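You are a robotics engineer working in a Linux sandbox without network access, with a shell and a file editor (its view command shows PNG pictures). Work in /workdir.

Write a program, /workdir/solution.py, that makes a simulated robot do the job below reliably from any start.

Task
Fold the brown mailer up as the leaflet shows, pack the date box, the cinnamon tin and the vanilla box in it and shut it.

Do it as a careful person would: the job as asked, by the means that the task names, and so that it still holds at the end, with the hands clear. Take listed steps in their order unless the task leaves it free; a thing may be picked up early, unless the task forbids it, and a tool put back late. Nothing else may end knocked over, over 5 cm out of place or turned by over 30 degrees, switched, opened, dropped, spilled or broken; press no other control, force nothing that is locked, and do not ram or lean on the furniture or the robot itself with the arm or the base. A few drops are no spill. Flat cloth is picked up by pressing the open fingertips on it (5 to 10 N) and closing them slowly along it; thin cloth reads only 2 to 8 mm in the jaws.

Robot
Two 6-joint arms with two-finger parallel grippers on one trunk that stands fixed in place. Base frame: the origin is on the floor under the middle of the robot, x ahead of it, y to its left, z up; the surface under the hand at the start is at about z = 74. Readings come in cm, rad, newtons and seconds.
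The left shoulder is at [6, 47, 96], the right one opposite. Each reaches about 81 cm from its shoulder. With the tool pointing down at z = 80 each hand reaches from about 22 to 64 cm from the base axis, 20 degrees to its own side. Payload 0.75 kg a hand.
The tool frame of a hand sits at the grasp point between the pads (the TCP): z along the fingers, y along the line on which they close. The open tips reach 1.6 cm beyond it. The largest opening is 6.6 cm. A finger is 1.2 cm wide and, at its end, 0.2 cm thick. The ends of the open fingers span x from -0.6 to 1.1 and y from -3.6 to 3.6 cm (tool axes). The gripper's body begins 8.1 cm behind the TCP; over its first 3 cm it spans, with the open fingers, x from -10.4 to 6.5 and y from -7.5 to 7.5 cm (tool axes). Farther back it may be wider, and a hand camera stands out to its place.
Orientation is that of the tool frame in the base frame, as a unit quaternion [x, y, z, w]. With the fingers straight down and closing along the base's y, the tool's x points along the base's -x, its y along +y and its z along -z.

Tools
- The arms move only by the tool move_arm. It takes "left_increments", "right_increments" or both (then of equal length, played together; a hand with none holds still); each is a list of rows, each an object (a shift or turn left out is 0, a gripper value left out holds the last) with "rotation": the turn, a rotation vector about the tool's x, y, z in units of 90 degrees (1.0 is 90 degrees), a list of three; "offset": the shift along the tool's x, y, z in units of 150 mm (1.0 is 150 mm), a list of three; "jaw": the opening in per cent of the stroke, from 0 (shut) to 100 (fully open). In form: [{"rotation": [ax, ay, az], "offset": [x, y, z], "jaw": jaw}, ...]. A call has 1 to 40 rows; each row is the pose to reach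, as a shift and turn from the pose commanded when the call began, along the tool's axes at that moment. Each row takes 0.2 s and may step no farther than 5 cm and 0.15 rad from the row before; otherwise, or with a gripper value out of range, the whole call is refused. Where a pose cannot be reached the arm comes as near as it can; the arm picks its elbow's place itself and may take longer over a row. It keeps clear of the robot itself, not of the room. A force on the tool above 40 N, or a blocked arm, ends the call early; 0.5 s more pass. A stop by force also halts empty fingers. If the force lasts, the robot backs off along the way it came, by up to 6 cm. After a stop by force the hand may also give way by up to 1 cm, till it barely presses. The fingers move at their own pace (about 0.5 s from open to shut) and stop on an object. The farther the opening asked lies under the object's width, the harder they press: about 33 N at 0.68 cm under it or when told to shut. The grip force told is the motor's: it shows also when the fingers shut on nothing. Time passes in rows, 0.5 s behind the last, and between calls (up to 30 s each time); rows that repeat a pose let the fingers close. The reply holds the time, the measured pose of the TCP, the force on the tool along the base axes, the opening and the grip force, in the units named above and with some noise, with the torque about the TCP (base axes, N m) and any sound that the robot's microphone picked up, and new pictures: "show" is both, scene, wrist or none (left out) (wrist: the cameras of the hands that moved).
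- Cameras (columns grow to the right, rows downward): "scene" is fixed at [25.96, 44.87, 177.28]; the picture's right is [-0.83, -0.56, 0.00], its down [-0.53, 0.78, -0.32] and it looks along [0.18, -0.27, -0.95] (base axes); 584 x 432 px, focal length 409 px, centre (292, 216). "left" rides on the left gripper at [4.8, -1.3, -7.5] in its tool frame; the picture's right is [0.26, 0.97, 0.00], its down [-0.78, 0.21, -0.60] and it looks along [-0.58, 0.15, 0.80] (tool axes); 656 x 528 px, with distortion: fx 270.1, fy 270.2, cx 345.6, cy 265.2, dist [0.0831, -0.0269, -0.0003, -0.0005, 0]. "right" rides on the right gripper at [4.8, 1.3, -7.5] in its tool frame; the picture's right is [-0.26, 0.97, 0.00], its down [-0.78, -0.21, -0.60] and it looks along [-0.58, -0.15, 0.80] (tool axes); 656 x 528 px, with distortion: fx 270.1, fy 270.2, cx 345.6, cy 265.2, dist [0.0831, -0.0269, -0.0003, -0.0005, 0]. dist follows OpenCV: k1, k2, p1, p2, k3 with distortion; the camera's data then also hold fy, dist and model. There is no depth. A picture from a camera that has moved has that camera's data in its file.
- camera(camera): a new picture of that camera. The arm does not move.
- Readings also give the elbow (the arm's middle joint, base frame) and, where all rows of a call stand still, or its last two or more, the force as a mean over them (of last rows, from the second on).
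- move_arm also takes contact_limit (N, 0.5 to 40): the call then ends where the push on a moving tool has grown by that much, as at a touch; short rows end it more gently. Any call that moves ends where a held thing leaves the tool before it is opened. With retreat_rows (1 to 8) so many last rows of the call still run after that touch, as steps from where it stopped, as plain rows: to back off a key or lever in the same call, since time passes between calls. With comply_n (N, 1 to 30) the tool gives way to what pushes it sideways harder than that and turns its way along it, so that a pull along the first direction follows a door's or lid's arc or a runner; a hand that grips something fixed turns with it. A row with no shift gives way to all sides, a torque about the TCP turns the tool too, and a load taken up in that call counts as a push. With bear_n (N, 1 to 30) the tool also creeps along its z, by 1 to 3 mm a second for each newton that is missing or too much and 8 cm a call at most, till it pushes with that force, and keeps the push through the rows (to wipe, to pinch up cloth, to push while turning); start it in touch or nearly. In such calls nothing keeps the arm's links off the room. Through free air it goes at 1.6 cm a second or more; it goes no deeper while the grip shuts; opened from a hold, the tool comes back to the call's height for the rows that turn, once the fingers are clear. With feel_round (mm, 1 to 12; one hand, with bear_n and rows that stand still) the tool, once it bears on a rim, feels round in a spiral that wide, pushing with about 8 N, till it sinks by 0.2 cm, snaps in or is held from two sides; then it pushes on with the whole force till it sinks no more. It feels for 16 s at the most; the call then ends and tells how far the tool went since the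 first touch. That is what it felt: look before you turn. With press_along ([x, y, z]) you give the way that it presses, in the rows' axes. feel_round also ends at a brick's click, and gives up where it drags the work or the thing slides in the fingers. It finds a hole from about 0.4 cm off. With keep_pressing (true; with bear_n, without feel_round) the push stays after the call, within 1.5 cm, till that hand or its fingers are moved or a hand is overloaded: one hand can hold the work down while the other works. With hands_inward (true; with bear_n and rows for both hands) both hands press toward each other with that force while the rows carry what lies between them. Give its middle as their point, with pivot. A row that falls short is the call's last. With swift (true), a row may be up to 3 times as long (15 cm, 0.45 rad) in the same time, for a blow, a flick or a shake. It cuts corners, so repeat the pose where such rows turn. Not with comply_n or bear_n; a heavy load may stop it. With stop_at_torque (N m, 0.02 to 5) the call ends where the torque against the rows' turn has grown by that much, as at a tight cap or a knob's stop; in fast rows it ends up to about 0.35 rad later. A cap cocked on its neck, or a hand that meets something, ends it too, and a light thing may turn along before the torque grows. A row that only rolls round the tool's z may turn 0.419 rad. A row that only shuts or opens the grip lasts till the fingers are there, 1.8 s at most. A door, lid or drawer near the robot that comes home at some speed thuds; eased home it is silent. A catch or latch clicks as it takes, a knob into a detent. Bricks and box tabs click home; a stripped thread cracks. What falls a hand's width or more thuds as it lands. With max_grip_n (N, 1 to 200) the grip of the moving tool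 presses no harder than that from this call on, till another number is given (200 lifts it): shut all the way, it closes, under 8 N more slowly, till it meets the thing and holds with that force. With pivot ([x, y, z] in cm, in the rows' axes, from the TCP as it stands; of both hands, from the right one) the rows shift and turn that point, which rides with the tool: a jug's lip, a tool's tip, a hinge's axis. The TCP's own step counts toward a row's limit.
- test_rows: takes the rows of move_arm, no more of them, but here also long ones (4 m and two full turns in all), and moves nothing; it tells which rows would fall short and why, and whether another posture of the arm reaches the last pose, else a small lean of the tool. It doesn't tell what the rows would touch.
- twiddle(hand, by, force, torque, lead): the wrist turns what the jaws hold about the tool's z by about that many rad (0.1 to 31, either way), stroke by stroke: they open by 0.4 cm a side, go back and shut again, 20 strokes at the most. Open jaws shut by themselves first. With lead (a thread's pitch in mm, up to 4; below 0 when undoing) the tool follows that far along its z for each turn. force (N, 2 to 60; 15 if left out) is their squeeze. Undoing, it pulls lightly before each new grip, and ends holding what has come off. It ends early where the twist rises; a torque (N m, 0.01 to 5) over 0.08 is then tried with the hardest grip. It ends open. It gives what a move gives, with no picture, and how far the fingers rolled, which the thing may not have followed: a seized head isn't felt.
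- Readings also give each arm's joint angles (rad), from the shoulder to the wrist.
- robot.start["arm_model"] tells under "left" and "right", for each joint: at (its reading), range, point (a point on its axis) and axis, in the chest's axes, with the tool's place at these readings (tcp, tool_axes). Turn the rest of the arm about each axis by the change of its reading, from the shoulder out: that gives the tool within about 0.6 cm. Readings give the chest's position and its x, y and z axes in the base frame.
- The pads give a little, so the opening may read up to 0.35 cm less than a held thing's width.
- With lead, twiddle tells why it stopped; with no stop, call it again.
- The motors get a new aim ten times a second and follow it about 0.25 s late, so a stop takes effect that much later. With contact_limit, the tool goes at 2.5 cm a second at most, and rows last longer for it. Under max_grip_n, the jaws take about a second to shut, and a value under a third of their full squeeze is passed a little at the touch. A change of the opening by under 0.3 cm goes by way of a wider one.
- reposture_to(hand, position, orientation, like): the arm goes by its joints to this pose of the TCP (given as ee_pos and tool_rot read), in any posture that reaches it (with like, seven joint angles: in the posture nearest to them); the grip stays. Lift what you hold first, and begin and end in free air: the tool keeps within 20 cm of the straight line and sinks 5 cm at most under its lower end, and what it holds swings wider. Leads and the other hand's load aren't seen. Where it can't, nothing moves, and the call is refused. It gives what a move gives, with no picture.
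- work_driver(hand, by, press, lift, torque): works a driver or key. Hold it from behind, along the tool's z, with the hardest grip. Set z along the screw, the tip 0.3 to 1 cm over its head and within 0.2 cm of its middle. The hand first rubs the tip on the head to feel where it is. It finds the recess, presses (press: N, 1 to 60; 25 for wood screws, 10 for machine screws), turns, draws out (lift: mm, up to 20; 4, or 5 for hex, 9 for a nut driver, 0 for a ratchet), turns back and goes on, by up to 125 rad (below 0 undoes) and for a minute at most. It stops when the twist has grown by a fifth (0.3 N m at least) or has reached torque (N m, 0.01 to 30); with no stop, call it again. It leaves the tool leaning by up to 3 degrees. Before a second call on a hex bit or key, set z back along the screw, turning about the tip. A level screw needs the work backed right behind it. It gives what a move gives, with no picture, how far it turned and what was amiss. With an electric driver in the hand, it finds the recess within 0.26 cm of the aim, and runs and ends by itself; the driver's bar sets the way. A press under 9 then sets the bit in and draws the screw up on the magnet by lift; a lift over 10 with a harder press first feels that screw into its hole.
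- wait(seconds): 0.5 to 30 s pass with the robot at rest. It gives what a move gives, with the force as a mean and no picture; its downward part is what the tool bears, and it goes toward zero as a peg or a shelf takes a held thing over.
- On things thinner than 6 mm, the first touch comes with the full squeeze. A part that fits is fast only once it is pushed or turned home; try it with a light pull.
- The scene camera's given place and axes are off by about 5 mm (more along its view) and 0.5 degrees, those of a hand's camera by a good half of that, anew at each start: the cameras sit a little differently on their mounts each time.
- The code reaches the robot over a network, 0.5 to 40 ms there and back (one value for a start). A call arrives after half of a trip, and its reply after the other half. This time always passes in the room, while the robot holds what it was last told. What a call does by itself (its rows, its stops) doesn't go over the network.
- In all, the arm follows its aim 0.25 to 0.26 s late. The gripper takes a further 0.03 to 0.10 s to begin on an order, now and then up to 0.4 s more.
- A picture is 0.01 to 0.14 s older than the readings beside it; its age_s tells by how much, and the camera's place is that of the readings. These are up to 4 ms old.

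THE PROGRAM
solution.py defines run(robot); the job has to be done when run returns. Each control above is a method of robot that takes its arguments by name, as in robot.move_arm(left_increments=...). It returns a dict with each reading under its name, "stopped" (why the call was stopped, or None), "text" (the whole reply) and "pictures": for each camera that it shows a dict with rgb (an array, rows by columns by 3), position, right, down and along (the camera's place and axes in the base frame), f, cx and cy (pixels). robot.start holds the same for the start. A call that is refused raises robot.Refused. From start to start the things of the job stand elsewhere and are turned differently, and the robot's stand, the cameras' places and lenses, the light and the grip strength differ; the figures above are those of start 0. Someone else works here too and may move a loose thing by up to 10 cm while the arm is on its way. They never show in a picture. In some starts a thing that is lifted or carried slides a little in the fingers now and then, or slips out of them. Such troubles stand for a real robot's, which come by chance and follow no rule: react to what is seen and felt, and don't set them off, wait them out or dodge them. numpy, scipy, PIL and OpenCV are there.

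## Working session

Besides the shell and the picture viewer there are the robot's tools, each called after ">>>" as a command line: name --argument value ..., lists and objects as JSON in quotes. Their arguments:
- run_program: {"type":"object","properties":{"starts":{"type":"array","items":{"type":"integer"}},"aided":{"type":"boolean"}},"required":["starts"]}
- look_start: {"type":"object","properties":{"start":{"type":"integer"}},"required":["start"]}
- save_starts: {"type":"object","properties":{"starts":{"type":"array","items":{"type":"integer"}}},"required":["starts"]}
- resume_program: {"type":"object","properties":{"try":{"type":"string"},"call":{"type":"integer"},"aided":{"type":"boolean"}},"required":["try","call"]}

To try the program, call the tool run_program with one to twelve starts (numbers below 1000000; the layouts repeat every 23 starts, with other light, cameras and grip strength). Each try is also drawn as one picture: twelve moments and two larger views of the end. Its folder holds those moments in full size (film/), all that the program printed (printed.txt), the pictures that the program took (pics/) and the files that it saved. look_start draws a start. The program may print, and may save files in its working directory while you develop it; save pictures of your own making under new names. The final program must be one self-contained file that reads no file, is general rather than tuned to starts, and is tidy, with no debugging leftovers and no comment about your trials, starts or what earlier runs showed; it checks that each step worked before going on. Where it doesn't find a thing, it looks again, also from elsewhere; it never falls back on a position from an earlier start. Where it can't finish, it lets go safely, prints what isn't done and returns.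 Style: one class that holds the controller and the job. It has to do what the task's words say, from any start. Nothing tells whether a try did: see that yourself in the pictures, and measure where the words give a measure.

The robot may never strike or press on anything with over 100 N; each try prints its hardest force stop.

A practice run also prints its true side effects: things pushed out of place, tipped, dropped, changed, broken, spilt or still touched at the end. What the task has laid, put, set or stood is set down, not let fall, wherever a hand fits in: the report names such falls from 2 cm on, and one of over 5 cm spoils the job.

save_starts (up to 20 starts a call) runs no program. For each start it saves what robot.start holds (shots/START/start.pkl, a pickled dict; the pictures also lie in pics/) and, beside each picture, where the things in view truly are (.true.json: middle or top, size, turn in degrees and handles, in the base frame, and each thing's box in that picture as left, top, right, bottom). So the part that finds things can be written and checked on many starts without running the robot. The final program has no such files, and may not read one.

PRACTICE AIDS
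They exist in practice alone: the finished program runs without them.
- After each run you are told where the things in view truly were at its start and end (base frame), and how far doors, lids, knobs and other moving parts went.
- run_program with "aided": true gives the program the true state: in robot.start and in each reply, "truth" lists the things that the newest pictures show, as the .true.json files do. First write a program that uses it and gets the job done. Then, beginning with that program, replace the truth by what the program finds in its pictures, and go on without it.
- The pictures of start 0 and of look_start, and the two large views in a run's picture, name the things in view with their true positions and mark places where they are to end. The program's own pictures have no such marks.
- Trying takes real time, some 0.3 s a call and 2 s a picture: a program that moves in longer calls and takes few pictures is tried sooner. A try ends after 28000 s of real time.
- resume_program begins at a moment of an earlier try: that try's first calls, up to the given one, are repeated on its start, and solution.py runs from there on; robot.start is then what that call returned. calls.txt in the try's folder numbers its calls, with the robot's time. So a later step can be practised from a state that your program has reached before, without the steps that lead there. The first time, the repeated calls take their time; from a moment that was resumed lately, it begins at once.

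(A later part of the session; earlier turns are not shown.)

```bash
cd /workdir && cat src/p5_fold.py src/p6_work.py
```

```text
    # ---------------------------------------------------------------------------------------- holding down

    def felt(self, hand):
        return np.array(self.reply[f"{hand}_wrist_force"])

    def bear(self, hand, force):
        """Presses down until the tool feels this force."""
        for _ in range(12):
            missing = force - self.felt(hand)[2]
            if abs(missing) < 1 + force / 10:
                return
            self.move(hand, push=self.push[hand] - np.clip(0.6 * missing, -10, 6) * UP, hold=1)

    def touch_down(self, hand, plan, force):
        """Lowers the fingertips along a plan's first steps on to what lies there, and presses on it."""
        self.move(hand, jaw=STROKE)
        self.travel(hand, plan["chain"][0])
        self.confirm()
        self.move(hand, plan["path"][1])
        self.move(hand, shift(0.05 * UP) @ plan["path"][2], step=0.5, hold=1)
        self.bear(hand, force)

    def give_way(self, hand, tip=TIP):
        """Takes the place where a fingertip has got to as the aim."""
        gap = place(self.here(hand), tip) - place(self.aimed(hand), tip)
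        self.steer(hand, self.track(hand, self.aim[hand], [shift(gap) @ self.aimed(hand)])[-1], False)

    def lift_off(self, hand):
        """Takes the pressing fingertips off."""
        self.move(hand)
        self.move(hand, shift(6 * UP) @ self.aimed(hand))

    def lies_flat(self, name):
        return name is None or abs(self.folds[name]) < 12 and self.lies_flat(PANELS[name][0])

    def press_plans(self, hand, spots, tilts=(0, 9, 18, 27, 36, 45)):
        """Ways to set the open fingertips on spots (u, v) of panels that lie flat, the most upright first."""
        for tilt, spot, swerve, roll in itertools.product(tilts, spots, (0, 20, -20, 40, -40), (0, 180)):
            point = place(self.box, (*spot, CARD))
            heading, corner = self.bearing(hand, point) + swerve, TIP + (0.5 - roll / 180, 0, 0)
            yield {"steps": [(tool(point + height * UP, heading, tilt, roll, corner), STROKE, {}) for height in (6, 1, 0)],
                   "touch": [name for name in PANELS if self.lies_flat(name)]}

    def drag_plans(self, states):
        """Ways to slide the mailer through states with the left fingertips pressed on it. It turns the better the
        longer their way is."""
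        spots = [spot for name, spot in PRESS_SPOTS.items() if self.lies_flat(name)]
        spots.sort(key=lambda spot: -np.linalg.norm((states[-1]["box"] - self.box) @ (*spot, 0, 1)))
        for spot in spots:
            for plan in self.press_plans("left", [spot], (36, 27, 45, 18, 9)):
                grip = np.linalg.inv(self.box) @ plan["steps"][-1][0]
                yield dict(plan, steps=plan["steps"] + [(state["box"] @ grip, STROKE, state) for state in states])

    def swept(self, hand, plan):
        """All the room that a hand and the mailer take up during a plan."""
        parts = [part for q, (_, jaw, _) in zip(plan["chain"], plan["steps"]) for part in self.arm_points(hand, q, jaw)]
        return np.vstack(parts + [self.card_points(state, self.moved_by(state)) for _, _, state in plan["steps"]])

    @staticmethod
    def moved_by(state):
        """The panels that move with these creases."""
        names = []
        for name, (parent, *_) in PANELS.items():
            if name in state or parent in names:
                names.append(name)
        return names

    # ---------------------------------------------------------------------------------------- ploughing

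    def plough_plans(self, name, contacts):
        """Ways to lift a flat panel by pushing the rear fingertip against its edge: friction carries it.
        A contact is a point of the edge and the heading of the push, both on the blank."""
        for (u, v, heading), tilt, roll in itertools.product(contacts, (15, 5), (90, -90)):
            tip, along = TIP - (0, np.sign(roll) * STROKE / 2, 0), about_z(np.radians(heading))[:, 0]
            facing = self.box @ tool((0, 0, 0), heading, tilt, roll)
            states = [{name: angle} for angle in (0, 0, 0, *range(0, 43, 7))]
            points = [place(self.box, (u, v, height) - 0.7 * along) for height in (4.5, 0.9, 0.05)]
            points += [place(self.panel(name, state), (u, v, 0.1)) for state in states[3:]]
            yield {"steps": [(pose(facing[:3, :3], point) @ shift(-tip), STROKE, state)
                             for point, state in zip(points, states)],
                   "touch": [name], "tip": tip, "spots": list(self.spots_along((u, v), along[:2])),
                   "ways": [self.panel(name, state)[:3, :3] @ along for state in states[3:]]}

    def spots_along(self, start, way):
        """Spots well inside flat panels on a line over the blank, the farthest first."""
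        flat = [np.float32(PANELS[name][3]) for name in PANELS if self.lies_flat(name)]
        for distance in range(48, 17, -3):
            spot = start + distance * way
            if all(any(cv2.pointPolygonTest(shape, tuple(spot + gap), True) > -0.4 for shape in flat)
                   for gap in ((0, 0), (3, 0), (0, 3), (-3, 0), (0, -3))):
                yield spot

    def plough(self, hand, plan, force):
        """Follows a plough plan while the other hand holds the blank. Returns the angle that the panel will keep."""
        path, tip, ways = plan["path"], plan["tip"], plan["ways"]
        self.touch_down(hand, plan, 4)
        down, angle = self.push[hand][2] + 2, 0.0
        for _ in range(8):
            self.give_way(hand, tip)
            self.move(hand, push=7 * ways[0] + down * UP, hold=1)
            if (place(self.here(hand), tip) - place(path[3], tip)) @ ways[0] > 1.8:
                self.move(hand, shift(-2 * ways[0] + UP / 2) @ path[2], step=1.5)
                return RAISED_EAR
            if -self.felt(hand) @ ways[0] > max(self.felt(hand)[2], 0) + 3.5:
                break
            down += np.clip(0.5 * (self.felt(hand)[2] - 2), -1.5, 5)
        push = force
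        self.move(hand, push=push * ways[0] + (down + 1) * UP, hold=1)
        self.give_way(hand, tip)
        offset = shift(place(self.aimed(hand), tip) - place(path[3], tip))
        for waypoint, way in zip(path[4:], ways[1:]):
            push = min(push + 0.6 * (force + self.felt(hand) @ way), force + 8)
            self.move(hand, offset @ waypoint, push=push * way, step=0.3)
            if -self.felt(hand) @ way < 6:
                break
            angle = np.degrees(np.arcsin(np.clip((place(self.here(hand), tip)[2] - TABLE) / 5.75, 0, 1))) - 19
        else:
            self.move(hand, push=(0, 0, 0), step=1.0)
        self.move(hand, shift(-2.5 * ways[0] + UP) @ self.aimed(hand), step=1.5)
        return angle

    # ------------------------------------------------------------------------------ scooping and pinching

    @staticmethod
    def pinch_pose(point, heading, roll):
        """The tool's pose on the blank's drawing when it pinches the card with its fingertips at a point."""
        return tool((*point, CARD / 2), heading, 90, roll)

    def scoop_steps(self, name, pinch, depth, state):
        """Slips the lower finger under a panel's raised edge and lifts the panel till it lies along the finger."""
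        under = self.panel(name, state) @ shift((STROKE - CARD) / 2 * UP) @ pinch
        tip = TIP - (0, np.sign(under[2, 1]) * STROKE / 2, 0)
        edge = place(self.panel(name) @ pinch, TIP - (0, 0, depth))
        edge[2] = max(edge[2] - 1.45, TABLE + 0.45)
        inward = unit(under[:3, 2] * (1, 1, 0))
        points = [edge - 3.5 * inward + 5 * UP, edge - 1.8 * inward, edge + 0.9 * inward]
        return [(pose(under[:3, :3], point) @ shift(-tip), STROKE, {}) for point in points] + [(under, STROKE, state)]

    def held_steps(self, name, pinch, states):
        return [(self.panel(name, state) @ pinch, 0, state) for state in states]

    def ear_plans(self, then=()):
        """Ways to scoop up the left back ear and to pinch it, and then to take it through states."""
        for angle, entry, skew in itertools.product((45, 55), (10, 0, -15, -30), (33, 27)):
            first = self.pinch_pose((-15.75, 10.2 + entry / 25) + 2.9 * about_z(np.radians(-entry))[:2, 0], -entry, -90)
            pinch = self.pinch_pose((-12.6, 11.1), -skew, -90)
            steps = self.scoop_steps(EAR, first, 2.9, {EAR: angle}) + self.scoop_steps(EAR, pinch, 2.9, {EAR: angle})[-1:]
            yield {"steps": steps + self.held_steps(EAR, pinch, [{EAR: angle}]), "touch": [EAR, "back"],
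                   "later": [self.panel(EAR, state) @ pinch for state in then]}

    def scoop_plan(self, then=()):
        with self.imagining({EAR: max(self.folds[EAR], 17 * self.lies_flat("back"))}):
            return self.feasible("left", self.ear_plans(then), 0.6)

    def plan_ear(self, scooping):
        """Plans for holding the blank down and for lifting its left back ear, to go with a plan for scooping it."""
        contacts = [(-15.75, 11.7, -heading) for heading in (18, 26, 34, 42)] + [(-14.6, 12.4, -58), (-15.75, 9.2, 0)]
        scoop = self.swept("left", scooping)
        with self.imagining({EAR: 0, "back": 0}):
            for plough in self.vetted("left", self.plough_plans(EAR, contacts), self.clutter):
                room = np.vstack([self.clutter, scoop, self.swept("left", plough)])
                for holding in self.vetted("right", self.press_plans("right", plough["spots"]), room, 1.2):
                    return holding, plough
        return None

    # ------------------------------------------------------------------------------ pinching and pushing

    def pinch_plans(self, name, spots, headings, then=(), opening=5.0, rolls=(90, -90)):
        """Ways to take a panel that stands free between the fingers, and then to take it through states."""
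        for heading, spot, roll in itertools.product(headings, spots, rolls):
            pinch = self.pinch_pose(spot, heading, roll)
            there = self.panel(name) @ pinch
            steps = [(there @ shift((0, 0, -back)), opening, {}) for back in (7, 3.5, 0)]
            yield {"steps": steps + self.held_steps(name, pinch, [{}, *then]), "touch": self.neighbours(name)}

    def neighbours(self, name):
        """A panel and those that go on from it in its plane."""
        return [name] + [other for other, (parent, *_) in PANELS.items() if parent == name and abs(self.folds[other]) < 30
                         or other == PANELS[name][0] and abs(self.folds[name]) < 30]

    def holding_steps(self, hand, name, states):
        """The steps that take the panel which a hand holds through states."""
        return self.held_steps(name, np.linalg.inv(self.panel(name)) @ self.aimed(hand), states)

    def against(self, name, state, frame, jaw, face=-1):
        """The tool's pose, shifted till the fingers just touch a panel's outer face (or, with 1, its inner one)."""
        panel, half = self.panel(name, state), FINE_FINGER[0] + (0, jaw / 2, 0)
        points = place(np.linalg.inv(panel) @ frame, np.vstack([half, half * (1, -1, 1)]))
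        gap = (face * (points[over_panel(name, points), 2] - CARD / 2)).min(initial=9) - CARD / 2
        return shift(-face * gap * panel[:3, 2]) @ frame

    def push_plans(self, name, spots, states, facings, force, off=1.5, also=(), jaw=0):
        """Ways to take a panel through states with the fingertips on its outer face, on one spot or on one for each
        state. Facings are the tool's heading, tilt and roll in the mailer's frame, evenly spread over the states."""
        states = [dict(state, push=force * (k > 0) * self.panel(name, state)[:3, 2]) for k, state in enumerate(states)]
        spots = np.broadcast_to(spots, (len(states), 2))
        for course in facings:
            course = [np.interp(np.linspace(0, 1, len(states)), np.linspace(0, 1, len(part)), part) for part in zip(*course)]
            frames = [pose((self.box @ tool((0, 0, 0), *facing))[:3, :3], place(self.panel(name, state), (*spot, 0)))
                      for state, spot, *facing in zip(states, spots, *course)]
            steps = [(self.against(name, state, frame @ shift(-TIP), jaw), jaw, state) for frame, state in zip(frames, states)]
            near = shift(-off * self.panel(name, states[0])[:3, 2]) @ steps[0][0]
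            yield {"steps": [(near @ shift((0, 0, -5)), jaw, {}), (near, jaw, {})] + steps, "touch": [name, *also]}

    def ear_push_plans(self, side, wall):
        """Ways to push an ear in, well past a right angle, with the hand's camera turned away from the wing."""
        ear, sign = f"{side} {wall} ear", 1 if wall == "back" else -1
        inward, toward = 90 + 90 * SIDE[side], -SIDE[side] * sign
        tilts, last, roll = ((50, 54), 30, 180) if sign > 0 else ((35, 35), 15, -90 * SIDE[side])
        facings = [((inward + toward * first, tilts[0], roll), (inward + toward * last, tilts[1], roll))
                   for first in (-10, 3, 14, 25)]
        states = [{ear: angle} for angle in np.linspace(self.folds[ear], 149, 9)]
        return self.push_plans(ear, (14.6 * SIDE[side], 10.2 * sign), states, facings, 2.0)

    def righting_plans(self):
        """Ways to push the back wall up by the lid, in small steps."""
        states = [{"back": angle} for angle in np.arange(min(self.folds["back"], UPRIGHT) - 6, UPRIGHT + 3, 1.5)]
        facings = [[facing] for facing in itertools.product((-40, -25, -15), (50, 35), (90, 180))]
        return self.push_plans("lid", (-8.2, 16), states, facings, 1.0, also=["left wing", "back"])

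    def roll_plans(self, side):
        """Ways to stand a side's outer wall up, to roll its inner wall over and to squeeze the two together.
        The leading finger does both; if the side is curled already, the trailing finger raises it."""
        sign, (outer, top, inner) = SIDE[side], side_creases(side)
        rolled = min((self.folds[top] + self.folds[inner]) / 2, 60)
        curled = rolled > 25
        states = [{outer: angle, top: rolled, inner: rolled} for angle in np.linspace(self.folds[outer], 90, 5)]
        states += [{outer: 90, top: angle, inner: angle} for angle in (*np.linspace(rolled, 70, 8)[1:], 80, 90)]
        touch = [outer, top, inner, f"{side} front ear", f"{side} back ear"]
        for skew in (12, 16, 9):
            steps = []
            for k, state in enumerate(states):
                wall, flap = self.panel(outer, state), self.panel(inner, state)
                facing = wall @ self.pinch_pose((0, 0), 90 + sign * (90 - skew), -90)
                leading = np.sign(facing[:3, 1] @ wall[:3, 2]) / 2
                spot = place(flap, (22.8 * sign, ROLL_AT, 0))
                height, _, across = place(np.linalg.inv(wall), spot)
                spare = 0.2 if curled else np.interp(state[top], (45, 55, 80), (9, 1.5, 0))
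                jaw = min(STROKE * min(k / 4 + curled, 1), across + spare)
                frame = pose(facing[:3, :3], spot) @ shift(-TIP - (0, leading * jaw, 0))
                if curled and (k < 5 or abs(height) > 16.6):
                    jaw, leaning = 5.2, turn(wall[:3, 1], 15 * sign) @ facing
                    frame = pose(leaning[:3, :3], place(wall, (16.2 * sign, ROLL_AT, 0))) @ shift((0, leading * jaw, 0) - TIP)
                elif state[top] < 30:
                    frame = self.against(inner, state, frame, jaw)
                steps.append((frame, jaw, dict(state, push=2.5 * (state[top] < 70 and not curled) * flap[:3, 2])))
            near = shift(-(0.8 * self.panel(outer) if curled else 1.5 * self.panel(inner))[:3, 2]) @ steps[0][0]
            yield {"steps": [(frame, steps[0][1], {}) for frame in (near @ shift((0, 0, -5)), near)] + steps,
                   "touch": touch, "avoid": [name for name in PANELS if name not in touch + self.moved_by(["lid"])],
                   "later": [self.straddling(side, steps[-1][0], 3.6, 0.9, lean) for lean in (4, -17)]}

    def straddling(self, side, upright, height, gap, lean=0):
        """The tool's pose, leaning from an upright one, with a side wall between fingers that are this far apart."""
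        sign, foot = SIDE[side], place(self.box, (10.47 * SIDE[side], ROLL_AT, height))
        inward = -sign * np.sign(upright[:3, 1] @ self.box[:3, 0])
        return turn(self.box[:3, 1], sign * lean, foot) @ pose(upright[:3, :3], foot) @ shift((0, inward * gap / 2, 0) - TIP)

    def flap_plans(self, side):
        """Ways to scoop up a side's flap and to raise it."""
        sign, outer, inner = SIDE[side], f"{side} outer", f"{side} inner"
        for angle, entry, roll in itertools.product((45, 55), (0, 15, -15), (90, -90)):
            pinch = self.pinch_pose((22.5 * sign, -2.5), 90 + 90 * sign + entry, roll)
            under = shift((STROKE - CARD) / 2 * UP) @ pinch
            steps = self.scoop_steps(inner, pinch, 3.0, {outer: angle})[:3]
            tip = TIP - (0, np.sign(steps[0][0][2, 1]) * STROKE / 2, 0)
            for raised in np.arange(5, 86, 10):
                frame = self.panel(inner, {outer: max(raised, angle)}) @ under
                spot = place(self.panel(inner, {outer: raised}), (sign * np.interp(raised, (0, angle), (24.3, 22.5)), -2.5, 0))
                steps.append((pose(frame[:3, :3], spot) @ shift(-tip), STROKE, {outer: raised}))
            yield {"steps": steps, "touch": [outer, f"{side} top", inner]}

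    @staticmethod
    def creased(angle):
        """The back wall folded forward, with its ears bent out of the side walls' way."""
        ears = np.interp(angle, (100, 150), (0, -55))
        return {"back": angle, "left back ear": ears, "right back ear": ears}

    def ramp_plans(self):
        """Ways to hold the right fingers where the right back ear comes down on them and is bent back."""
        ear, last = "right back ear", self.creased(CREASE)
        for tilt, heading, roll in itertools.product((60, 55, 64), (180, 165, 195), (180, 0)):
            facing = self.box @ tool((0, 0, 0), heading, tilt, roll)
            frame = pose(facing[:3, :3], place(self.panel(ear, last), (13.3, 10.4, CARD))) @ shift(-TIP)
            frame = self.against(ear, last, frame, 0, 1)
            steps = [(frame, 0, self.creased(angle)) for angle in np.linspace(90, CREASE, 12)]
            yield {"steps": [(frame @ shift((0, 0, -6)), 0, {})] + steps, "touch": [ear, "right outer"]}

    def wall_plans(self, side):
        """Ways to take a side's double wall between the fingers, from above."""
        for roll, tilt in itertools.product((180, 0) if side == "right" else (180,), (0, 8, -8, 16)):
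            grip = self.box @ tool((9.98 * SIDE[side], -1, 3.6), 90, tilt, roll)
            yield {"steps": [(grip @ shift((0, 0, -back)), jaw, {}) for back, jaw in ((8.5, 4), (4.5, 4), (0, 4), (0, 0))],
                   "touch": [f"{side} {name}" for name in SIDE_PANELS if name != "wing"]}

    def berths(self, name):
        """Where a good's foot may be set down in the mailer. The hand fits in only with its fingers closing along
        the mailer, so the wide goods lie across; the long one lies along on top, and is leaned to get it there."""
        length, width, _ = GOODS[name]
        height = CARD + sum(GOODS[other][2] for other in self.packed)
        if length < 11:
            spots = [shift((0, 0.3 + part * (11.2 - length), height)) @ turn(UP, 90) for part in (0, -0.2, -0.45, 0.2)]
        else:
            spots = [shift((u, v, height)) @ turn((1, 0, 0), 20, (0, -width / 2, 0)) for u in (0, 0.5, -0.5) for v in (0, -0.5, 0.5)]
        return [self.box @ spot @ turn(UP, flip) for spot in spots for flip in (0, 180)]

    def setting_plans(self, name, in_hand):
        """Ways to set a good down in the mailer, given its pose in the tool's frame."""
        for berth in self.berths(name):
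            setting = berth @ np.linalg.inv(in_hand)
            over = shift((TABLE + 10 - berth[2, 3]) * UP) @ setting
            way = shift(-7 * self.box[:3, 1]) @ over, over, shift(UP) @ setting, setting
            yield {"steps": [(frame, GOODS[name][1] + 0.6, {}) for frame in way]}

    def taking_plans(self, name):
        """Ways to take a good from where it lies, in a grip with which it can be set down in the mailer."""
        length, width, _ = GOODS[name]
        for tilt, ahead in ((25, 0.9), (25, 0), (30, 0.9), (20, 0)) if length < 11 else ((0, 0), (12, 0), (24, 0)):
            grip = tool((ahead, 0, 0.55), 0, tilt, 180)
            if next(self.vetted("right", self.setting_plans(name, np.linalg.inv(grip)), margin=0.1), None):
                for flip in (0, 180):
                    taking = self.goods[name] @ turn(UP, flip) @ grip
                    yield {"steps": [(shift(rise * UP) @ taking, min(width + 2.4, STROKE), {}) for rise in (8.5, 2.5, 0)],
                           "in hand": np.linalg.inv(grip)}

    def closing_states(self):
        """The lid is pushed a little and the flap is bent in; then the lid comes down, with the flap well behind the
        front wall. A lid that has been down before is pushed farther, or it would not back the flap."""
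        lids = (*np.linspace(np.interp(self.folds["lid"], (0, 25, 35), (7, 40, 49)), 50, 7), 55, 60, 66, 74, 82, 90)
        flaps = np.interp(lids, (7, 50, 58, 66, 74, 90), (106, 124, 124, 114, 106, 90))
        bending = np.linspace((lids[0], self.folds["flap"]), (lids[0], flaps[0]), 5)[:-1]
        return [{"lid": lid, "flap": flap} for lid, flap in (*bending, *zip(lids, flaps))]

    def lid_plans(self, states):
        """Ways to push the lid down through states."""
        first = 70 - 0.5 * max(states[0]["lid"] - 7, 0)
        facings = [((heading, first, roll), (heading, 20, roll)) for heading in (-90, -80, -100) for roll in (180, 0)]
        return self.push_plans("lid", (0, 22.5), states, facings, 2.0, 2.5, also=["flap"], jaw=5)

    def tuck_plans(self, states):
        """Ways to bend the flap down with a level finger laid over its edge, to keep it bent with the fingertip and to
        guide it down behind the front wall."""
        slopes = np.radians([min(state["lid"] + state["flap"], 100) for state in states])
        spots = np.c_[np.zeros(14), 32.2 - 2.1 * np.sin(slopes) + 0.8 * np.cos(slopes) - np.r_[np.zeros(12), 0.5, 1.1]]
        tilts = np.interp([state["lid"] for state in states], (7, 36), (88, 72))
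        for heading, roll, less in itertools.product((85, 70), (0, 180), (0, 8)):
            facings = np.c_[np.full(14, heading), tilts - less, np.full(14, roll)]
            yield from self.push_plans("flap", spots, states, [facings], 2.0)
```

```bash
cd /workdir && cat dev/harness.py dev/build.py dev/job.py dev/ed.py src/p9_run.py; sed -n 1,130p dev/lib.py; cat dev/w.py
```

```text
# ======== development harness (not part of the final program) ========
import sys, pickle, base64, zlib, time, traceback
np.set_printoptions(precision=1, suppress=True, linewidth=200)
def short(n): return n.replace('brown mailer ','').replace('right ','R').replace('left ','L').replace(' wall','').replace('wall ','').replace('lid wing','wing').replace('tuck ','').replace(' ','')
def yaw_of(T): return np.degrees(np.arctan2(T[1,0],T[0,0]))
def where(B): return '(%.1f %.1f %.0f)'%(*B[:2,3],yaw_of(B))
LOG=[]
NAMES={'front wall':'front','back wall':'back','lid':'lid','tuck flap':'flap',**{f'{d} {a}':f'{d} {b}' for d in HANDS for a,b in (('front ear','front ear'),('back ear','back ear'),('outer wall','outer'),('wall top','top'),('inner wall','inner'),('lid wing','wing'))}}
MID={'floor':(0,0),'front':(0,-9.78),'back':(0,9.82),'lid':(0,19.45),'flap':(0,28.8),**{f'{d} {a}':(SIDE[d]*u,v) for d in HANDS for a,u,v in (('outer',14,0),('top',17.98,0),('inner',21.91,0),('front ear',12.76,-9.68),('back ear',12.76,9.68),('wing',11.9,19.48))}}
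def log(*a):
    with open('log.txt','a') as f: print(*a,file=f)
class Spy:
    def __init__(s,robot,n=0): s.r=robot; s.n=n; s.start=robot.start; s.Refused=robot.Refused; s.truth={}; s.new={}; s.sounds=[]
    def __getattr__(s,name):
        if name.startswith('__'): raise AttributeError(name)
        def f(**kw):
            r=getattr(s.r,name)(**kw); s.n+=1
            if r.get('truth'): s.new={t['name']:t for t in r['truth']}; s.truth.update(s.new)
            if r.get('stopped'): log('   [%d] STOPPED'%s.n,r['stopped'])
            for l in r['text'].split('\n'):
                if 'sound' in l.lower() or 'heard' in l or 'click' in l or 'thud' in l or 'out of reach' in l: log('   [%d]'%s.n,l[:150])
            return r
        return f
class Dev(MailerPacker):
    def play(s,orders,options):
        r=MailerPacker.play(s,orders,options)
        if not r:
            for h in orders: LOG.append((s.robot.n,h,s.sent[h],s.joints(h)-s.zero[h],np.r_[s.reply[h+'_wrist_force'],s.reply[h+'_wrist_torque']],s.way[h].copy(),s.push[h].copy(),s.aim[h]-s.zero[h],s.reply[h+'_width']))
        return r
    def note(s,h,tag,tip=TIP): s.rep(h,tag,tip)
    def true_state(s):
        T={('floor' if n=='brown mailer' else NAMES.get(n[13:])):t for n,t in s.robot.new.items() if n.startswith('brown mailer')}; T.pop(None,None)
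        if len(T)<3: return None
        folds=dict(s.folds,**{n:t['now'] for n,t in T.items() if 'now' in t}); F=panel_frames(folds)
        def known(n): return n in ('floor',None) or (n in T and known(PANELS[n][0]))
        ns=[n for n in T]; W=np.array([1 if known(n) else 0.15 for n in ns])[:,None]
        P=np.array([place(F[n],(*MID[n],0.15)) for n in ns]); Q=np.array([T[n]['centre'] for n in ns])+(0,0,0.04)
        B0=np.linalg.inv(s.fix)@s.box if hasattr(s,'fix') else s.box
        x=least_squares(lambda x:np.r_[(W*(place(B0@nudge(x),P)-Q)).ravel(),0.01*x[:3],0.1*x[3:]],np.zeros(6)).x
        return B0@nudge(x),folds
    def look(s,camera):
        v=MailerPacker.look(s,camera); s._tag=sys._getframe(2).f_code.co_name
        if s.box is not None: s.keep(v,s._tag)
        return v
    def fit_mailer(s,view,creases=(),aloft=False):
        s._ask=(creases,aloft); s.keep(view,s._tag); s._ask=None; B0,F0=s.box,dict(s.folds)
        st=MailerPacker.fit_mailer(s,view,creases,aloft); D=np.linalg.inv(B0)@st['box']
        def off(D): return '%s %s'%(D[:3,3].round(1)+0,np.degrees(Rotation.from_matrix(D[:3,:3]).as_rotvec()).round()+0)
        o='   [%d] %s %s moved %s '%(s.robot.n,s._tag,where(st['box']),off(D))+' '.join('%s=%.0f'%(short(n),st[n]) for n in PANELS if n in creases or abs(st[n]-F0[n])>4)
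        with s.imagining(st):
            t=s.true_state()
            if t:
                if not hasattr(s,'fix'): s.fix=s.box@np.linalg.inv(t[0])
                D=np.linalg.inv(s.fix@t[0])@s.box; e=' '.join('%s %.0f not %.0f'%(short(n),t[1][n],st[n]) for n in PANELS if abs(t[1][n]-st[n])>4.5 and n not in s.locked)
                if e or np.abs(D[:2,3]).max()>0.25 or np.abs(D[:3,:3]-np.eye(3)).max()>0.03: o+='  ERR %s %s'%(off(D),e)
        log(o); return st
    def observe_side(s,side):
        MailerPacker.observe_side(s,side); log('   [%d] side scan'%s.robot.n,[round(s.folds[n]) for n in side_creases(side)],{k[13:]:t['now'] for k,t in s.robot.new.items() if side in k and 'wall' in k})
    def observe_lid(s):
        MailerPacker.observe_lid(s); t=s.true_state(); T={n:s.robot.new.get('brown mailer '+k,{}).get('now') for n,k in (('lid','lid'),('flap','tuck flap'))}
        log('   [%d] lid scan %s lid=%.0f flap=%.0f'%(s.robot.n,where(s.box),s.folds['lid'],s.folds['flap']),T,(np.linalg.inv(s.fix@t[0])@s.box)[:2,3] if t else '')
    def ck(s,name):
        d={k:v for k,v in s.__dict__.items() if k not in ('robot','sightings','reply') and not k.startswith('_')}
        d['reply']={k:v for k,v in s.reply.items() if k not in ('pictures','arm_model','truth')}
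        pickle.dump((s.robot.n,d),open('ck_%s.pkl'%name,'wb')); log('== ck',name,'call',s.robot.n,'t=%.0f'%s.reply['clock'])
    def keep(s,v,tag=''):
        pickle.dump(dict(view={k:x for k,x in v.items() if k!='log'},box=s.box,folds=dict(s.folds),truth=dict(s.robot.truth),new=list(s.robot.new),aim={h:s.joints(h) for h in HANDS},jaw=dict(s.jaw),tag=tag,ask=getattr(s,'_ask',None),held=dict(s.held),fix=getattr(s,'fix',None),zero=dict(s.zero),mount=dict(s.mount),locked=list(s.locked),tints=getattr(s,'tints',None),clutter=s.clutter,goods=dict(s.goods),packed=list(s.packed)),open('v%03d.pkl'%s.robot.n,'wb'))
    def rep(s,h,tag='',tip=TIP):
        B=np.linalg.inv(s.box); a=place(B@s.here(h),tip); b=place(B@s.aimed(h),tip)
        log('   [%d]'%s.robot.n,tag,h[0],'tip',a,'err',a-b,'F',B[:3,:3]@np.array(s.reply[h+'_wrist_force']),'w',s.reply[h+'_width'])
def run(robot):
    if CK:
        n,d=pickle.loads(zlib.decompress(base64.b64decode(CK))); m=Dev.__new__(Dev); m.__dict__.update(d); m.robot=Spy(robot,n)
    if CK and m.__dict__.pop('fresh',0): m.reply=m.robot.wait(seconds=0.5)
    if CK: pass
    else: m=Dev(Spy(robot))
    try: experiment(m)
    except SystemError as e: print(e)
    except Exception: print(''.join(traceback.format_exc().splitlines(True)[-7:]))
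    pickle.dump(LOG,open('log.pkl','wb'))
def _report(s,goal,trouble):
    tb=traceback.extract_tb(trouble.__traceback__); w='>'.join(t.name for t in tb[1:] if t.name not in ('require','<lambda>','play','drive','move','follow','follow_all'))
    o='!! [%d] t=%.0f %s: %s (%s)'%(s.robot.n,s.reply['clock'],goal,str(trouble)[:90],w); log(o); print(o); s.ck('f%d'%s.robot.n); s._fails=getattr(s,'_fails',0)+1
    if s._fails>=MAXFAIL: raise SystemError('enough')
def _reached(s,k):
    s.done=k+1
    if k==0: s.observe()
    s.ck('s%d'%s.done)
    if s.done>=UPTO: raise SystemError('up to here')
def _achieve(s,goal,stage):
    k=getattr(s,'done',0); ok=MailerPacker.achieve(s,goal,stage)
    if ok: _reached(s,k)
    return ok
Dev.achieve=_achieve; Dev.stages=lambda s:MailerPacker.stages(s)[getattr(s,'done',0):]
Dev.report=_report; MAXFAIL=5; UPTO=99
def _peek(s,tag='',cams=('scene',)):
    T={}; C={}
    for c in cams:
        s.look(c); T.update({NAMES.get(n[13:]):x['now'] for n,x in s.robot.new.items() if 'now' in x and n.startswith('brown mailer')})
        C.update({NAMES.get(n[13:],'floor'):x['centre'] for n,x in s.robot.new.items() if n.startswith('brown mailer') and 'centre' in x})
    B=np.linalg.inv(s.box)@s.fix
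    o='   [%d] t=%.1f peek %s '%(s.robot.n,s.reply['clock'],tag)+' '.join('%s=%.0f'%(short(n),a) for n,a in T.items() if abs(a)>2 and not (s.fixed(n) and n not in('front','back')))
    log(o+' '+' '.join('%s%s'%(n,place(B,C[n])) for n in ('floor','lid','flap') if n in C))
Dev.peek=_peek
import sys,glob,pickle,base64,zlib,os
# usage: build.py experiment.py [checkpoint.pkl]   |   build.py final
os.chdir('/workdir')
src=''.join(open(f).read() for f in sorted(glob.glob('src/p[0-8]*.py')))
if sys.argv[1]=='final': out=''.join(l for l in src.splitlines(True) if 'self.note(' not in l)+open('src/p9_run.py').read()
else:
    ck=''
    if len(sys.argv)>2:
        b=open(sys.argv[2],'rb').read(); ck=base64.b64encode(zlib.compress(b)).decode(); print('resume: try',os.path.dirname(sys.argv[2]),'call',pickle.loads(b)[0])
    out=src+open('dev/harness.py').read()+open(sys.argv[1]).read()+'\nCK=%r\n'%ck
compile(out,'solution.py','exec'); open('solution.py','w').write(out)
def experiment(m):
    m.job(); m.peek('end')
def sub(p,a,b,n=1):
    import glob
    p=glob.glob('/workdir/src/p%s*.py'%p)[0] if isinstance(p,int) else p
    s=open(p).read(); assert s.count(a)==n,(s.count(a),a); open(p,'w').write(s.replace(a,b))
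def rep(p,a,b,new):
    """replace from marker a up to marker b (None = end)"""
    import glob
    p=glob.glob('/workdir/src/p%s*.py'%p)[0] if isinstance(p,int) else p
    s=open(p).read(); i=s.index(a); j=s.index(b,i+1) if b else len(s); open(p,'w').write(s[:i]+new+s[j:])


def run(robot):
    MailerPacker(robot).job()
import sys,pickle,json,glob,time,os
import numpy as np
np.set_printoptions(precision=2,suppress=True,linewidth=200)
SRC=''.join(open(f).read() for f in sorted(glob.glob('/workdir/src/p[0-8]*.py')))
exec(compile(SRC,'src','exec'))
sys.path.insert(0,'/workdir/dev')
from mont import mont
class Fake:
    def __init__(s,i):
        s.start=pickle.load(open(f'/workdir/shots/{i}/start.pkl','rb')); s.pics=dict(s.start['pictures'])
        s.truth={t['name']:t for c in ('left','right','scene') for t in json.load(open(glob.glob(f'/workdir/shots/{i}/pics/*{c}.true.json')[0]))['things']}
    def camera(s,camera): return {'pictures':{camera:s.pics[camera]}}
def yaw_of(T): return np.degrees(np.arctan2(T[1,0],T[0,0]))

def load(ck,view=None):
    n,d=pickle.load(open(ck,'rb')); m=MailerPacker.__new__(MailerPacker); d.pop('pinch',None); m.__dict__.update(d)
    if view:
        v=pickle.load(open(view,'rb')); m.aim=dict(v['aim']); m.jaw=dict(v['jaw']); m.box=v['box']; m.folds=dict(v['folds'])
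    return m
def why(m,hand,plans,things=None,n=12):
    things=m.surroundings(hand) if things is None else things
    k=0
    for plan in plans:
        path,jaws,states=zip(*plan['steps']); touch=plan.get('touch',()); rest=[x for x in PANELS if x not in touch]
        for q in ([plan['from']] if 'from' in plan else m.postures(hand,path[0])):
            ch=m.track(hand,q,path,99,9)[1:]; lw=m.leeway(ch)
            if lw<0.03:
                if lw>-0.6: L=np.minimum(ch-LOW,HIGH-ch); i,j=np.unravel_index(L.argmin(),L.shape); print('  lee %.2f step %d joint %d swing %.2f'%(lw,i,j,np.abs(np.diff(ch,axis=0)).max(initial=0)))
                continue
            c=[m.clearance(hand,q,j,np.vstack([things,m.card_points(f,rest)]),m.card_points(f,touch)) for q,j,f in zip(ch,jaws,states)]
            print('z',path[-1][:3,2],'lee %.2f'%lw,'clear',np.round(c,1)); k+=1
        if k>=n: break
def layout(i):
    f=Fake(i); m=MailerPacker(f); t=f.truth; b=t.get('brown mailer') or t.get('brown mailer inside')
    m.box=on_table(*b['centre'][:2],np.radians(b['yaw'])); b=t.get('goods board')
    if b is None:
        c=t['cinnamon tin']; b=dict(centre=c['centre'],yaw=c['yaw'])
    g=np.array([(x,y,z) for x in np.linspace(-9.5,9.5,11) for y in np.linspace(-12.5,12.5,13) for z in (0.15,1.6) if z>1 or abs(x)>9 or abs(y)>12]+[(x,y,3.2) for x in np.linspace(-6,6,7) for y in np.linspace(-10.5,10.5,11)])
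    m.clutter=balls(place(on_table(*b['centre'][:2],np.radians(b['yaw'])),g)); m.fixtures=pickle.load(open('/workdir/dev/fix.pkl','rb'))[i]; m.clutter=np.vstack([m.clutter,m.fixtures]); return m
def where(B): return '(%.0f %.0f %.0f)'%(*B[:2,3],yaw_of(B))
def showlog(run,ck,a,b,tip=TIP,hand=None,box=None):
    m=load(ck); B=np.linalg.inv(m.box if box is None else box)
    for n,h,sent,q,w,way,push,aim in pickle.load(open(run+'/log.pkl','rb')):
        if a<=n<=b and hand in (None,h):
            T=B@m.forward(h,q+m.zero[h]); A=B@m.forward(h,aim+m.zero[h])
            print(n,h[0],'tip',place(T,tip),'aim',place(A,tip),'F',(B[:3,:3]@w[:3]).round(1),'push',(B[:3,:3]@push).round(1),'y',T[:3,1].round(1))
class Dry(MailerPacker):
    """offline stand-in: plays nothing, the arm is where it is aimed"""
    def play(s,orders,options):
        for h in orders: s.sent[h]=orders[h][-1][0]
    def swing(s,h,g): s.aim[h]=g; s.sent[h]=s.forward(h,g)
    def joints(s,h): return s.aim[h] if hasattr(s,'aim') else MailerPacker.joints(s,h)
    def rep(s,h,tag='',tip=None): print('rep',h,tag)
    def see(s,tag='',cam=''): pass
    def observe(s,tag='',cam=''): print('observe',tag)
    def ck(s,n): print('ck',n)
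    note=rep
class Mute:
    Refused=KeyError
    def wait(s,**k): pass
def dry(exp,ck,view=None,prep=None):
    m=load(ck,view); m.__class__=Dry; m.robot=Mute(); g=dict(globals()); exec(open(exp).read(),g)
    if prep: prep(m)
    g['experiment'](m); return m
def culprit(m,hand,plan,things=None):
    """nearest thing per step"""
    things=m.surroundings(hand) if things is None else things
    path,jaws,states=zip(*plan['steps']); touch=plan.get('touch',())
    ch=max((m.track(hand,q,path,99,9)[1:] for q in m.postures(hand,path[0])),key=m.leeway); out=[]
    for q,j,s in zip(ch,jaws,states):
        c={n:(m.clearance(hand,q,j,NOTHING,m.card_points(s,[n])) if n in touch else m.clearance(hand,q,j,m.card_points(s,[n]),balls(np.array([[500,0,0]])))) for n in PANELS}
        c['things']=m.clearance(hand,q,j,things,balls(np.array([[500,0,0]]))); c['none']=m.clearance(hand,q,j,NOTHING,balls(np.array([[500,0,0]])))-1e-6
        n=min(c,key=c.get); out.append('%s %.1f'%(n.replace('left ','L').replace('right ','R'),c[n]))
    return 'lee %.2f '%m.leeway(ch)+' | '.join(out)
def margin_of(m,hand,plan,things=None,floor=-9):
    things=m.surroundings(hand) if things is None else things
    path,jaws,states=zip(*plan['steps']); touch=plan.get('touch',()); rest=[x for x in PANELS if x not in touch]
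    ch=max((m.track(hand,q,path,99,9)[1:] for q in m.postures(hand,path[0])),key=m.leeway); lw=m.leeway(ch)
    if lw<0.03: return -9,lw
    w=9
    for q,j,f in list(zip(ch,jaws,states))[::-1]:
        w=min(w,m.clearance(hand,q,j,np.vstack([things,m.card_points(f,rest)]),m.card_points(f,touch)))
        if w<floor: break
    return w,lw
Dry.ang=lambda s,*a:''
Dry.heard=lambda s,x:2
def truth_of(v): return pickle.load(open(v,'rb'))['truth']

class Walk(Dry):
    """offline walk through the whole job"""
    def observe(s,*a,**k):
        if not k.get('aloft'): s.box=on_table(*footing(s.box))
    def confirm(s): pass
    def observe_lid(s): pass
    def observe_side(s,side): pass

    def note(s,*a): pass
    def bear(s,*a): pass
    def plough(s,h,plan,f): s.aim[h]=plan['chain'][-1]; s.sent[h]=s.forward(h,s.aim[h]); s.move(h,shift(-2.5*plan['ways'][0]+UP)@s.aimed(h)); return 3.6
    def grip(s,h,n): s.held[h]=n
    def fit_good(s,n,f,sp): s.reply=dict(s.reply,right_width=GOODS[n][1]); return f
    def find_goods(s):
        for n in GOODS:
            t=s.truth[n]; s.goods[n]=shift((0,0,t['foot_top_z'][0]-TABLE))@on_table(*t['centre'][:2],np.radians(t['yaw']))
def walker(i):
    m=layout(i); m.truth=Fake(i).truth; m.__class__=Walk; m.robot=Mute()
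    for h in HANDS: m.park(h)
    return m
def walk(i,upto=99,m=None,start=1):
    import traceback
    m=m or walker(i); o='%2d %s'%(i,where(m.box))
    for k,(name,f) in list(enumerate(m.stages()))[start:upto]:
        t0=time.time()
        try: f(); o+=' | %s %.0fs'%(where(m.box) if k in(1,2,3,6) else k,time.time()-t0)
        except Exception as e:
            tb=traceback.extract_tb(sys.exc_info()[2]); o+=' FAIL %s: %r at %s'%(name,e,'>'.join('%s:%d'%(t.name,t.lineno) for t in tb[1:] if t.name!='<lambda>')); break
    print(o,flush=True); return m
def resumed(ck):
    m=load(ck); m.__class__=Walk; m.robot=Mute(); m.truth=pickle.load(open(sorted(glob.glob(os.path.dirname(ck)+'/v*.pkl'))[-1],'rb'))['truth']; return m
from lib import *
from multiprocessing import Pool
def f(i): walk(i,int(sys.argv[2]) if len(sys.argv)>2 else 99)
if __name__=='__main__':
    with Pool(2) as p: p.map(f,eval(sys.argv[1]),1)
```

```bash
cd /workdir/runs && ls -d 070*; for d in 070*/; do echo "## $d"; grep -h "^!!" $d/log.txt | cut -c1-170; done 2>/dev/null | head -80
```

```text
070_start69
070_start70
070_start71
070_start72
070_start73
070_start75
070_start76
070_start77
070_start78
070_start79
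070_start80
070_start82
## 070_start69/
!! [219] t=382 the left wall locked: the left wall is not locked (lock_side>roll_side)
!! [240] t=421 the left wall locked: stopped in row 5 (left hand): the force on the tool passed its limit at 54 N (the readings (lock_side>roll_side)
!! [250] t=438 the left wall locked: stopped in row 5 (left hand): the force on the tool passed its limit at 44 N (the readings (lock_side>roll_side)
!! [261] t=456 the left wall locked: stopped in row 6 (left hand): the force on the tool passed its limit at 55 N (the readings (lock_side>roll_side)
!! [271] t=472 the left wall locked: stopped in row 5 (left hand): the force on the tool passed its limit at 46 N (the readings (lock_side>roll_side)
## 070_start70/
!! [230] t=385 the left wall locked: the left wall is not locked (lock_side>roll_side)
!! [250] t=424 the left wall locked: stopped in row 7 (left hand): the force on the tool passed its limit at 49 N (the readings (lock_side>roll_side)
!! [260] t=441 the left wall locked: stopped in row 7 (left hand): the force on the tool passed its limit at 45 N (the readings (lock_side>roll_side)
!! [270] t=458 the left wall locked: stopped in row 8 (left hand): the force on the tool passed its limit at 40 N (the readings (lock_side>roll_side)
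!! [300] t=500 the left wall locked: the left wall is not locked (lock_side>roll_side)
## 070_start71/
!! [116] t=162 the back wall up: the mailer has no clear way (crease_back>carry)
!! [144] t=213 the back wall up: the left hand cannot reach (crease_back)
!! [170] t=251 the back wall up: the left hand cannot reach (crease_back)
!! [194] t=286 the back wall up: stopped in row 7 (left hand): the force on the tool passed its limit at 40 N (the readings (crease_back)
!! [218] t=321 the back wall up: the left hand cannot reach (crease_back)
## 070_start72/
!! [231] t=392 the left wall locked: the left wall is not locked (lock_side>roll_side)
!! [252] t=432 the left wall locked: stopped in row 5 (left hand): the force on the tool passed its limit at 43 N (the readings (lock_side>roll_side)
!! [270] t=460 the left wall locked: stopped in row 10 (left hand): the force on the tool passed its limit at 45 N (the reading (lock_side>roll_side)
!! [284] t=483 the left wall locked: stopped in row 5 (left hand): the force on the tool passed its limit at 44 N (the readings (lock_side>roll_side)
!! [294] t=500 the left wall locked: stopped in row 5 (left hand): the force on the tool passed its limit at 44 N (the readings (lock_side>roll_side)
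## 070_start73/
!! [227] t=387 the left wall locked: the left wall is not locked (lock_side>roll_side)
!! [247] t=424 the left wall locked: stopped in row 5 (left hand): the force on the tool passed its limit at 46 N (the readings (lock_side>roll_side)
!! [257] t=441 the left wall locked: stopped in row 6 (left hand): the force on the tool passed its limit at 45 N (the readings (lock_side>roll_side)
!! [268] t=460 the left wall locked: stopped in row 5 (left hand): the force on the tool passed its limit at 43 N (the readings (lock_side>roll_side)
!! [278] t=477 the left wall locked: stopped in row 6 (left hand): the force on the tool passed its limit at 54 N (the readings (lock_side>roll_side)
## 070_start75/
## 070_start76/
## 070_start77/
!! [460] t=829 the lid shut: the lid is not shut (shut_lid)
## 070_start78/
!! [135] t=200 the left wall locked: the right hand cannot get to its work (lock_side>raise_front>pinch>begin)
!! [179] t=274 the left wall locked: the front is not in the right hand (lock_side>raise_front>pinch>grip)
!! [304] t=512 the left wall locked: the left wall is not locked (lock_side>roll_side)
!! [324] t=551 the left wall locked: stopped in row 6 (left hand): the force on the tool passed its limit at 46 N (the readings (lock_side>roll_side)
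!! [334] t=568 the left wall locked: stopped in row 5 (left hand): the force on the tool passed its limit at 42 N (the readings (lock_side>roll_side)
## 070_start79/
!! [216] t=373 the left wall locked: stopped in row 3 (left hand): the force on the tool passed its limit at 40 N (the readings (lock_side>roll_side)
!! [233] t=402 the left wall locked: the back wall is not upright (lock_side>right_back)
!! [249] t=429 the left wall locked: the back wall is not upright (lock_side>right_back)
!! [265] t=458 the left wall locked: the back wall is not upright (lock_side>right_back)
!! [281] t=487 the left wall locked: the back wall is not upright (lock_side>right_back)
## 070_start80/
!! [232] t=392 the left wall locked: the left wall is not locked (lock_side>roll_side)
!! [252] t=429 the left wall locked: stopped in row 6 (left hand): the force on the tool passed its limit at 49 N (the readings (lock_side>roll_side)
!! [262] t=446 the left wall locked: stopped in row 7 (left hand): the force on the tool passed its limit at 46 N (the readings (lock_side>roll_side)
!! [272] t=464 the left wall locked: stopped in row 6 (left hand): the force on the tool passed its limit at 46 N (the readings (lock_side>roll_side)
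!! [282] t=480 the left wall locked: stopped in row 7 (left hand): the force on the tool passed its limit at 54 N (the readings (lock_side>roll_side)
## 070_start82/
```

```bash
cd /workdir/runs && grep -v "^==\|touch_down\| begin " 070_start78/log.txt | cut -c1-190 | sed -n 8,48p; for d in 070_start*; do echo $d $(grep "rock_back" $d/log.txt | grep -v '!!' | sed 's/.*rock_back//' | cut -c1-90 | head -2 | tr '\n' '|'); done; sed -n 268,288p ../src/p7_job.py
```

```text
   [124] crease_back (37.0 27.9 -96) moved [-0.1  1.5  0. ] [0. 0. 4.] back=94 Lbackear=-15 Lwing=0 Rbackear=-44
   [133] rock_back (39.1 26.1 -83) moved [1.6 2.3 1. ] [ 5.  3. 13.] back=89  ERR [ 0.2 -0.1  0.7] [5. 3. 0.] Lbackear -4 not 9
   [135] rock_back (42.9 26.0 -71) moved [0.5 1.4 1.1] [ 5. -9.  8.] back=71  ERR [-0.1  0.  -0.1] [-1.  0.  0.] Lbackear 26 not 33 Louter 5 not 0 Rbackear -6 not -15
!! [135] t=200 the left wall locked: the right hand cannot get to its work (lock_side>raise_front>pinch>begin)
   [145] recover (42.0 25.0 -68) moved [0.6 0.3 0. ] [0. 0. 3.] front=8 back=76 Lbackear=5 Rbackear=-15
   [162] fetch (35.7 28.0 -97) moved [0.  0.2 0. ] [0. 0. 3.] back=81
   [171] rock_back (35.8 27.5 -95) moved [0.4 0.2 0.1] [0. 0. 2.] 
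   [173] rock_back (37.9 27.4 -94) moved [0.  0.1 0.1] [ 2. -1.  0.] back=57  ERR [ 0.2  0.1 -1.5] [14. -1. -1.] back 74 not 57 Rbackear -2 not -15
!! [179] t=274 the left wall locked: the front is not in the right hand (lock_side>raise_front>pinch>grip)
   [189] recover (36.1 27.5 -94) moved [0. 0. 0.] [0. 0. 1.] front=4 back=79 Lbackear=7 Rbackear=-12
   [209] fetch (35.5 28.0 -97) moved [0. 0. 0.] [0. 0. 3.] 
   [218] rock_back (35.7 27.6 -95) moved [0.4 0.2 0.2] [-2.  0.  3.] 
   [220] rock_back (39.3 27.3 -93) moved [0.1 0.5 1.8] [-11.  -2.   0.] back=70  ERR [0.1 0.  0. ] [ 0.  0. -1.] Rbackear -2 not -15
   [233] raise_front (36.5 27.7 -93) moved [-0.4  0.1  0. ] [0. 0. 1.] back=74 Lbackear=4 Rbackear=-12
   [235] hold_front (36.5 27.6 -93) moved [0.2 0.  0. ] [0. 0. 0.] 
   [238] hold_front (38.1 28.0 -96) moved [ 0.1 -0.4  0. ] [0. 0. 0.] 
   [247] fold_ear (38.1 28.0 -96) moved [0. 0. 0.] [0. 0. 0.] Lbackear=90 Lwing=0
   [260] fold_ear (38.3 28.0 -98) moved [0.  0.2 0. ] [ 0.  0. -2.] Lfrontear=99 Lwing=0
   [262] raise_flap (38.4 27.9 -97) moved [ 0.   0.  -0.2] [3. 1. 0.]   ERR [ 0.   0.1 -0.7] [5. 0. 0.] front 77 not 82
   [273] raise_flap (38.6 27.8 -98) moved [0.2 0.3 0. ] [0. 0. 0.] Louter=44
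   [283] right_back (38.4 27.9 -97) moved [-0.1 -0.2  0. ] [0. 0. 1.] back=93
   [299] rolled: clicks 0 l tip [-9.8 -0.8  4.2] err [0.3 0.7 0.6] F [0.5 4.2 3.3] w 0.81
   [304] roll_side (38.7 27.8 -97) moved [0.1 0.3 0. ] [ 0.  0. -1.] back=81 Louter=52 Ltop=15 Linner=89  ERR [ 0.  -0.1 -0.1] [0. 0. 0.] Lfrontear 90 not 99 Linner 73 not 89
!! [304] t=512 the left wall locked: the left wall is not locked (lock_side>roll_side)
   [308] recover (38.7 27.8 -97) moved [0. 0. 0.] [0. 0. 0.] front=90 back=81 Lfrontear=97 Lbackear=93 Louter=52 Ltop=15 Linner=87 Rbackear=-12  ERR [ 0.  -0.1 -0.1] [0. 0. 0.] Lfrontear 90 
   [310] hold_front (38.7 27.8 -97) moved [0. 0. 0.] [0. 0. 0.]   ERR [ 0.  -0.2 -0.1] [0. 0. 0.] Lfrontear 90 not 97 Linner 73 not 87
   [320] right_back (38.4 27.9 -96) moved [ 0.  -0.2  0. ] [0. 0. 2.] back=91  ERR [ 0.1 -0.1 -0.1] [0. 0. 0.] Lfrontear 90 not 97 Lbackear 87 not 93
   [324] STOPPED stopped in row 6 (left hand): the force on the tool passed its limit at 46 N (the readings are from after the stop); the commanded pose is now the measured one
!! [324] t=551 the left wall locked: stopped in row 6 (left hand): the force on the tool passed its limit at 46 N (the readings (lock_side>roll_side)
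   [328] recover (39.4 27.7 -100) moved [0.1 0.9 0. ] [ 0.  0. -4.] front=89 back=91 Louter=57 Ltop=24 Linner=78 Rbackear=-11  ERR [-0.3 -0.1 -0.1] [0. 0. 0.] 
   [330] hold_front (39.1 27.9 -99) moved [-0.2 -0.3  0. ] [0. 0. 1.]   ERR [-0.4 -0.2 -0.1] [0. 0. 0.] 
   [334] STOPPED stopped in row 5 (left hand): the force on the tool passed its limit at 42 N (the readings are from after the stop); the commanded pose is now the measured one
!! [334] t=568 the left wall locked: stopped in row 5 (left hand): the force on the tool passed its limit at 42 N (the readings (lock_side>roll_side)
070_start69 (37.0 26.7 -100) moved [0.8 1.2 0.1] [0. 0. 8.] ERR [0. 0. 0.] [0. 0. 0.] Lbackear 0 no| (40.1 26.4 -99) moved [-0.3 0.5 1.2] [-3. -2. 0.] back=78|
070_start70 (37.8 21.2 -88) moved [1.4 2.4 0.3] [-1. -1. 14.] ERR [ 0. -0.1 0.1] [-1. 0. 0.] Lb| (41.9 21.1 -81) moved [0.3 1.7 1.5] [ 5. -6. 4.] back=79 ERR [ 0. 0.4 -0.1] [1. 1. 1.|
070_start71
070_start72 (36.3 22.3 -97) moved [0.7 0.8 0.1] [1. 0. 6.] ERR [0. 0. 0.] [1. 0. 0.] Lbackear 3 not| (40.0 21.9 -90) moved [0.1 1.2 1.3] [ 1. -4. 5.] back=74 ERR [-0.2 0.3 0. ] [0. 1. 1.|
070_start73 (35.9 22.0 -105) moved [ 0.3 -0.2 0.5] [ 3. -1. -1.] ERR [0. 0.1 0.5] [ 3. -1. 0.] | (38.8 21.2 -101) moved [0. 0.6 0.9] [-1. -3. 1.] back=77 ERR [0. 0.3 0. ] [0. 1. 0.] |
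070_start75 (36.3 23.1 -96) moved [0.4 0.2 0.2] [ 0. -1. 3.] | (39.4 23.0 -93) moved [-0.3 0.5 1. ] [ 1. -4. 0.] back=78|
070_start76 (33.9 22.4 -104) moved [ 0.3 -0.1 0.5] [ 3. -1. 0.] ERR [0. 0. 0.3] [ 3. 0. -1.] | (36.0 22.0 -103) moved [-0.2 -0.2 0.4] [ 1. -2. -1.] back=75|
070_start77 (39.8 21.4 -81) moved [1.2 2.1 0.1] [ 0. 0. 13.] ERR [ 0. 0.1 -0.1] [0. 1. 0.] Lback| (43.7 21.4 -76) moved [0.6 1. 1.6] [-1. -5. 2.] back=77|
070_start78 (39.1 26.1 -83) moved [1.6 2.3 1. ] [ 5. 3. 13.] back=89 ERR [ 0.2 -0.1 0.7] [5. 3. 0.| (42.9 26.0 -71) moved [0.5 1.4 1.1] [ 5. -9. 8.] back=71 ERR [-0.1 0. -0.1] [-1. 0. |
070_start79 (37.0 22.9 -93) moved [0.5 0.7 0.5] [4. 0. 5.] ERR [-0.1 0. 0.4] [4. 0. 0.] Lbackear| (40.2 22.3 -87) moved [0.5 0.6 1.1] [-1. -5. 3.] back=71 ERR [ 0. -0.1 0.1] [ 0. -1. |
070_start80 (38.0 23.7 -90) moved [1.1 2.1 0.2] [-1. 0. 13.] ERR [ 0.2 -0.1 0.1] [-1. 1. 0.] Lb| (41.9 23.4 -83) moved [0.3 1.5 1.4] [ 3. -5. 5.] back=74 ERR [ 0. 0.4 -0.2] [1. 1. 2.|
070_start82 (35.9 22.4 -98) moved [ 0.2 -0.1 0.2] [1. 0. 0.] | (38.6 21.9 -95) moved [0.1 0.5 0.6] [ 3. -3. 1.] back=77 ERR [ 0. 0.3 -0.1] [0. 0. 0.|
        self.follow("left", steps, step=1.2, hold=1)
        self.robot.wait(seconds=12)
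        self.follow("left", [(frame, jaw, {ear: state[ear]}) for frame, jaw, state in steps[-2:3:-1]], step=1.5)
        self.withdraw("left")
        self.park("left")
        self.folds[ear] = 90
        self.observe(ear, f"{side} wing")
        require(self.folds[ear] > 75, f"the {ear} is not in")

    def raise_flap(self, side):
        """Has the right hand lift the mailer, slips a left finger under a side's flap and creases it upward."""
        outer, resting, holding = f"{side} outer", dict(self.folds, box=self.box), self.aimed("right")
        self.move("right", shift(3.5 * UP) @ holding, step=1, hold=1)
        self.assume({"box": rocked(self.box, 11), "front": self.folds["front"] - 8})
        self.observe(aloft=True)
        steps = self.begin("left", self.flap_plans(side), 0)
        self.follow("left", steps[:1], step=1.5)
        self.follow("left", steps[1:4], step=0.8, hold=1)
        self.move("right", holding, push=-15 * UP, step=1, hold=1)
        self.assume(resting)
        steps = next(self.vetted("left", self.flap_plans(side), margin=-1))["steps"]
```

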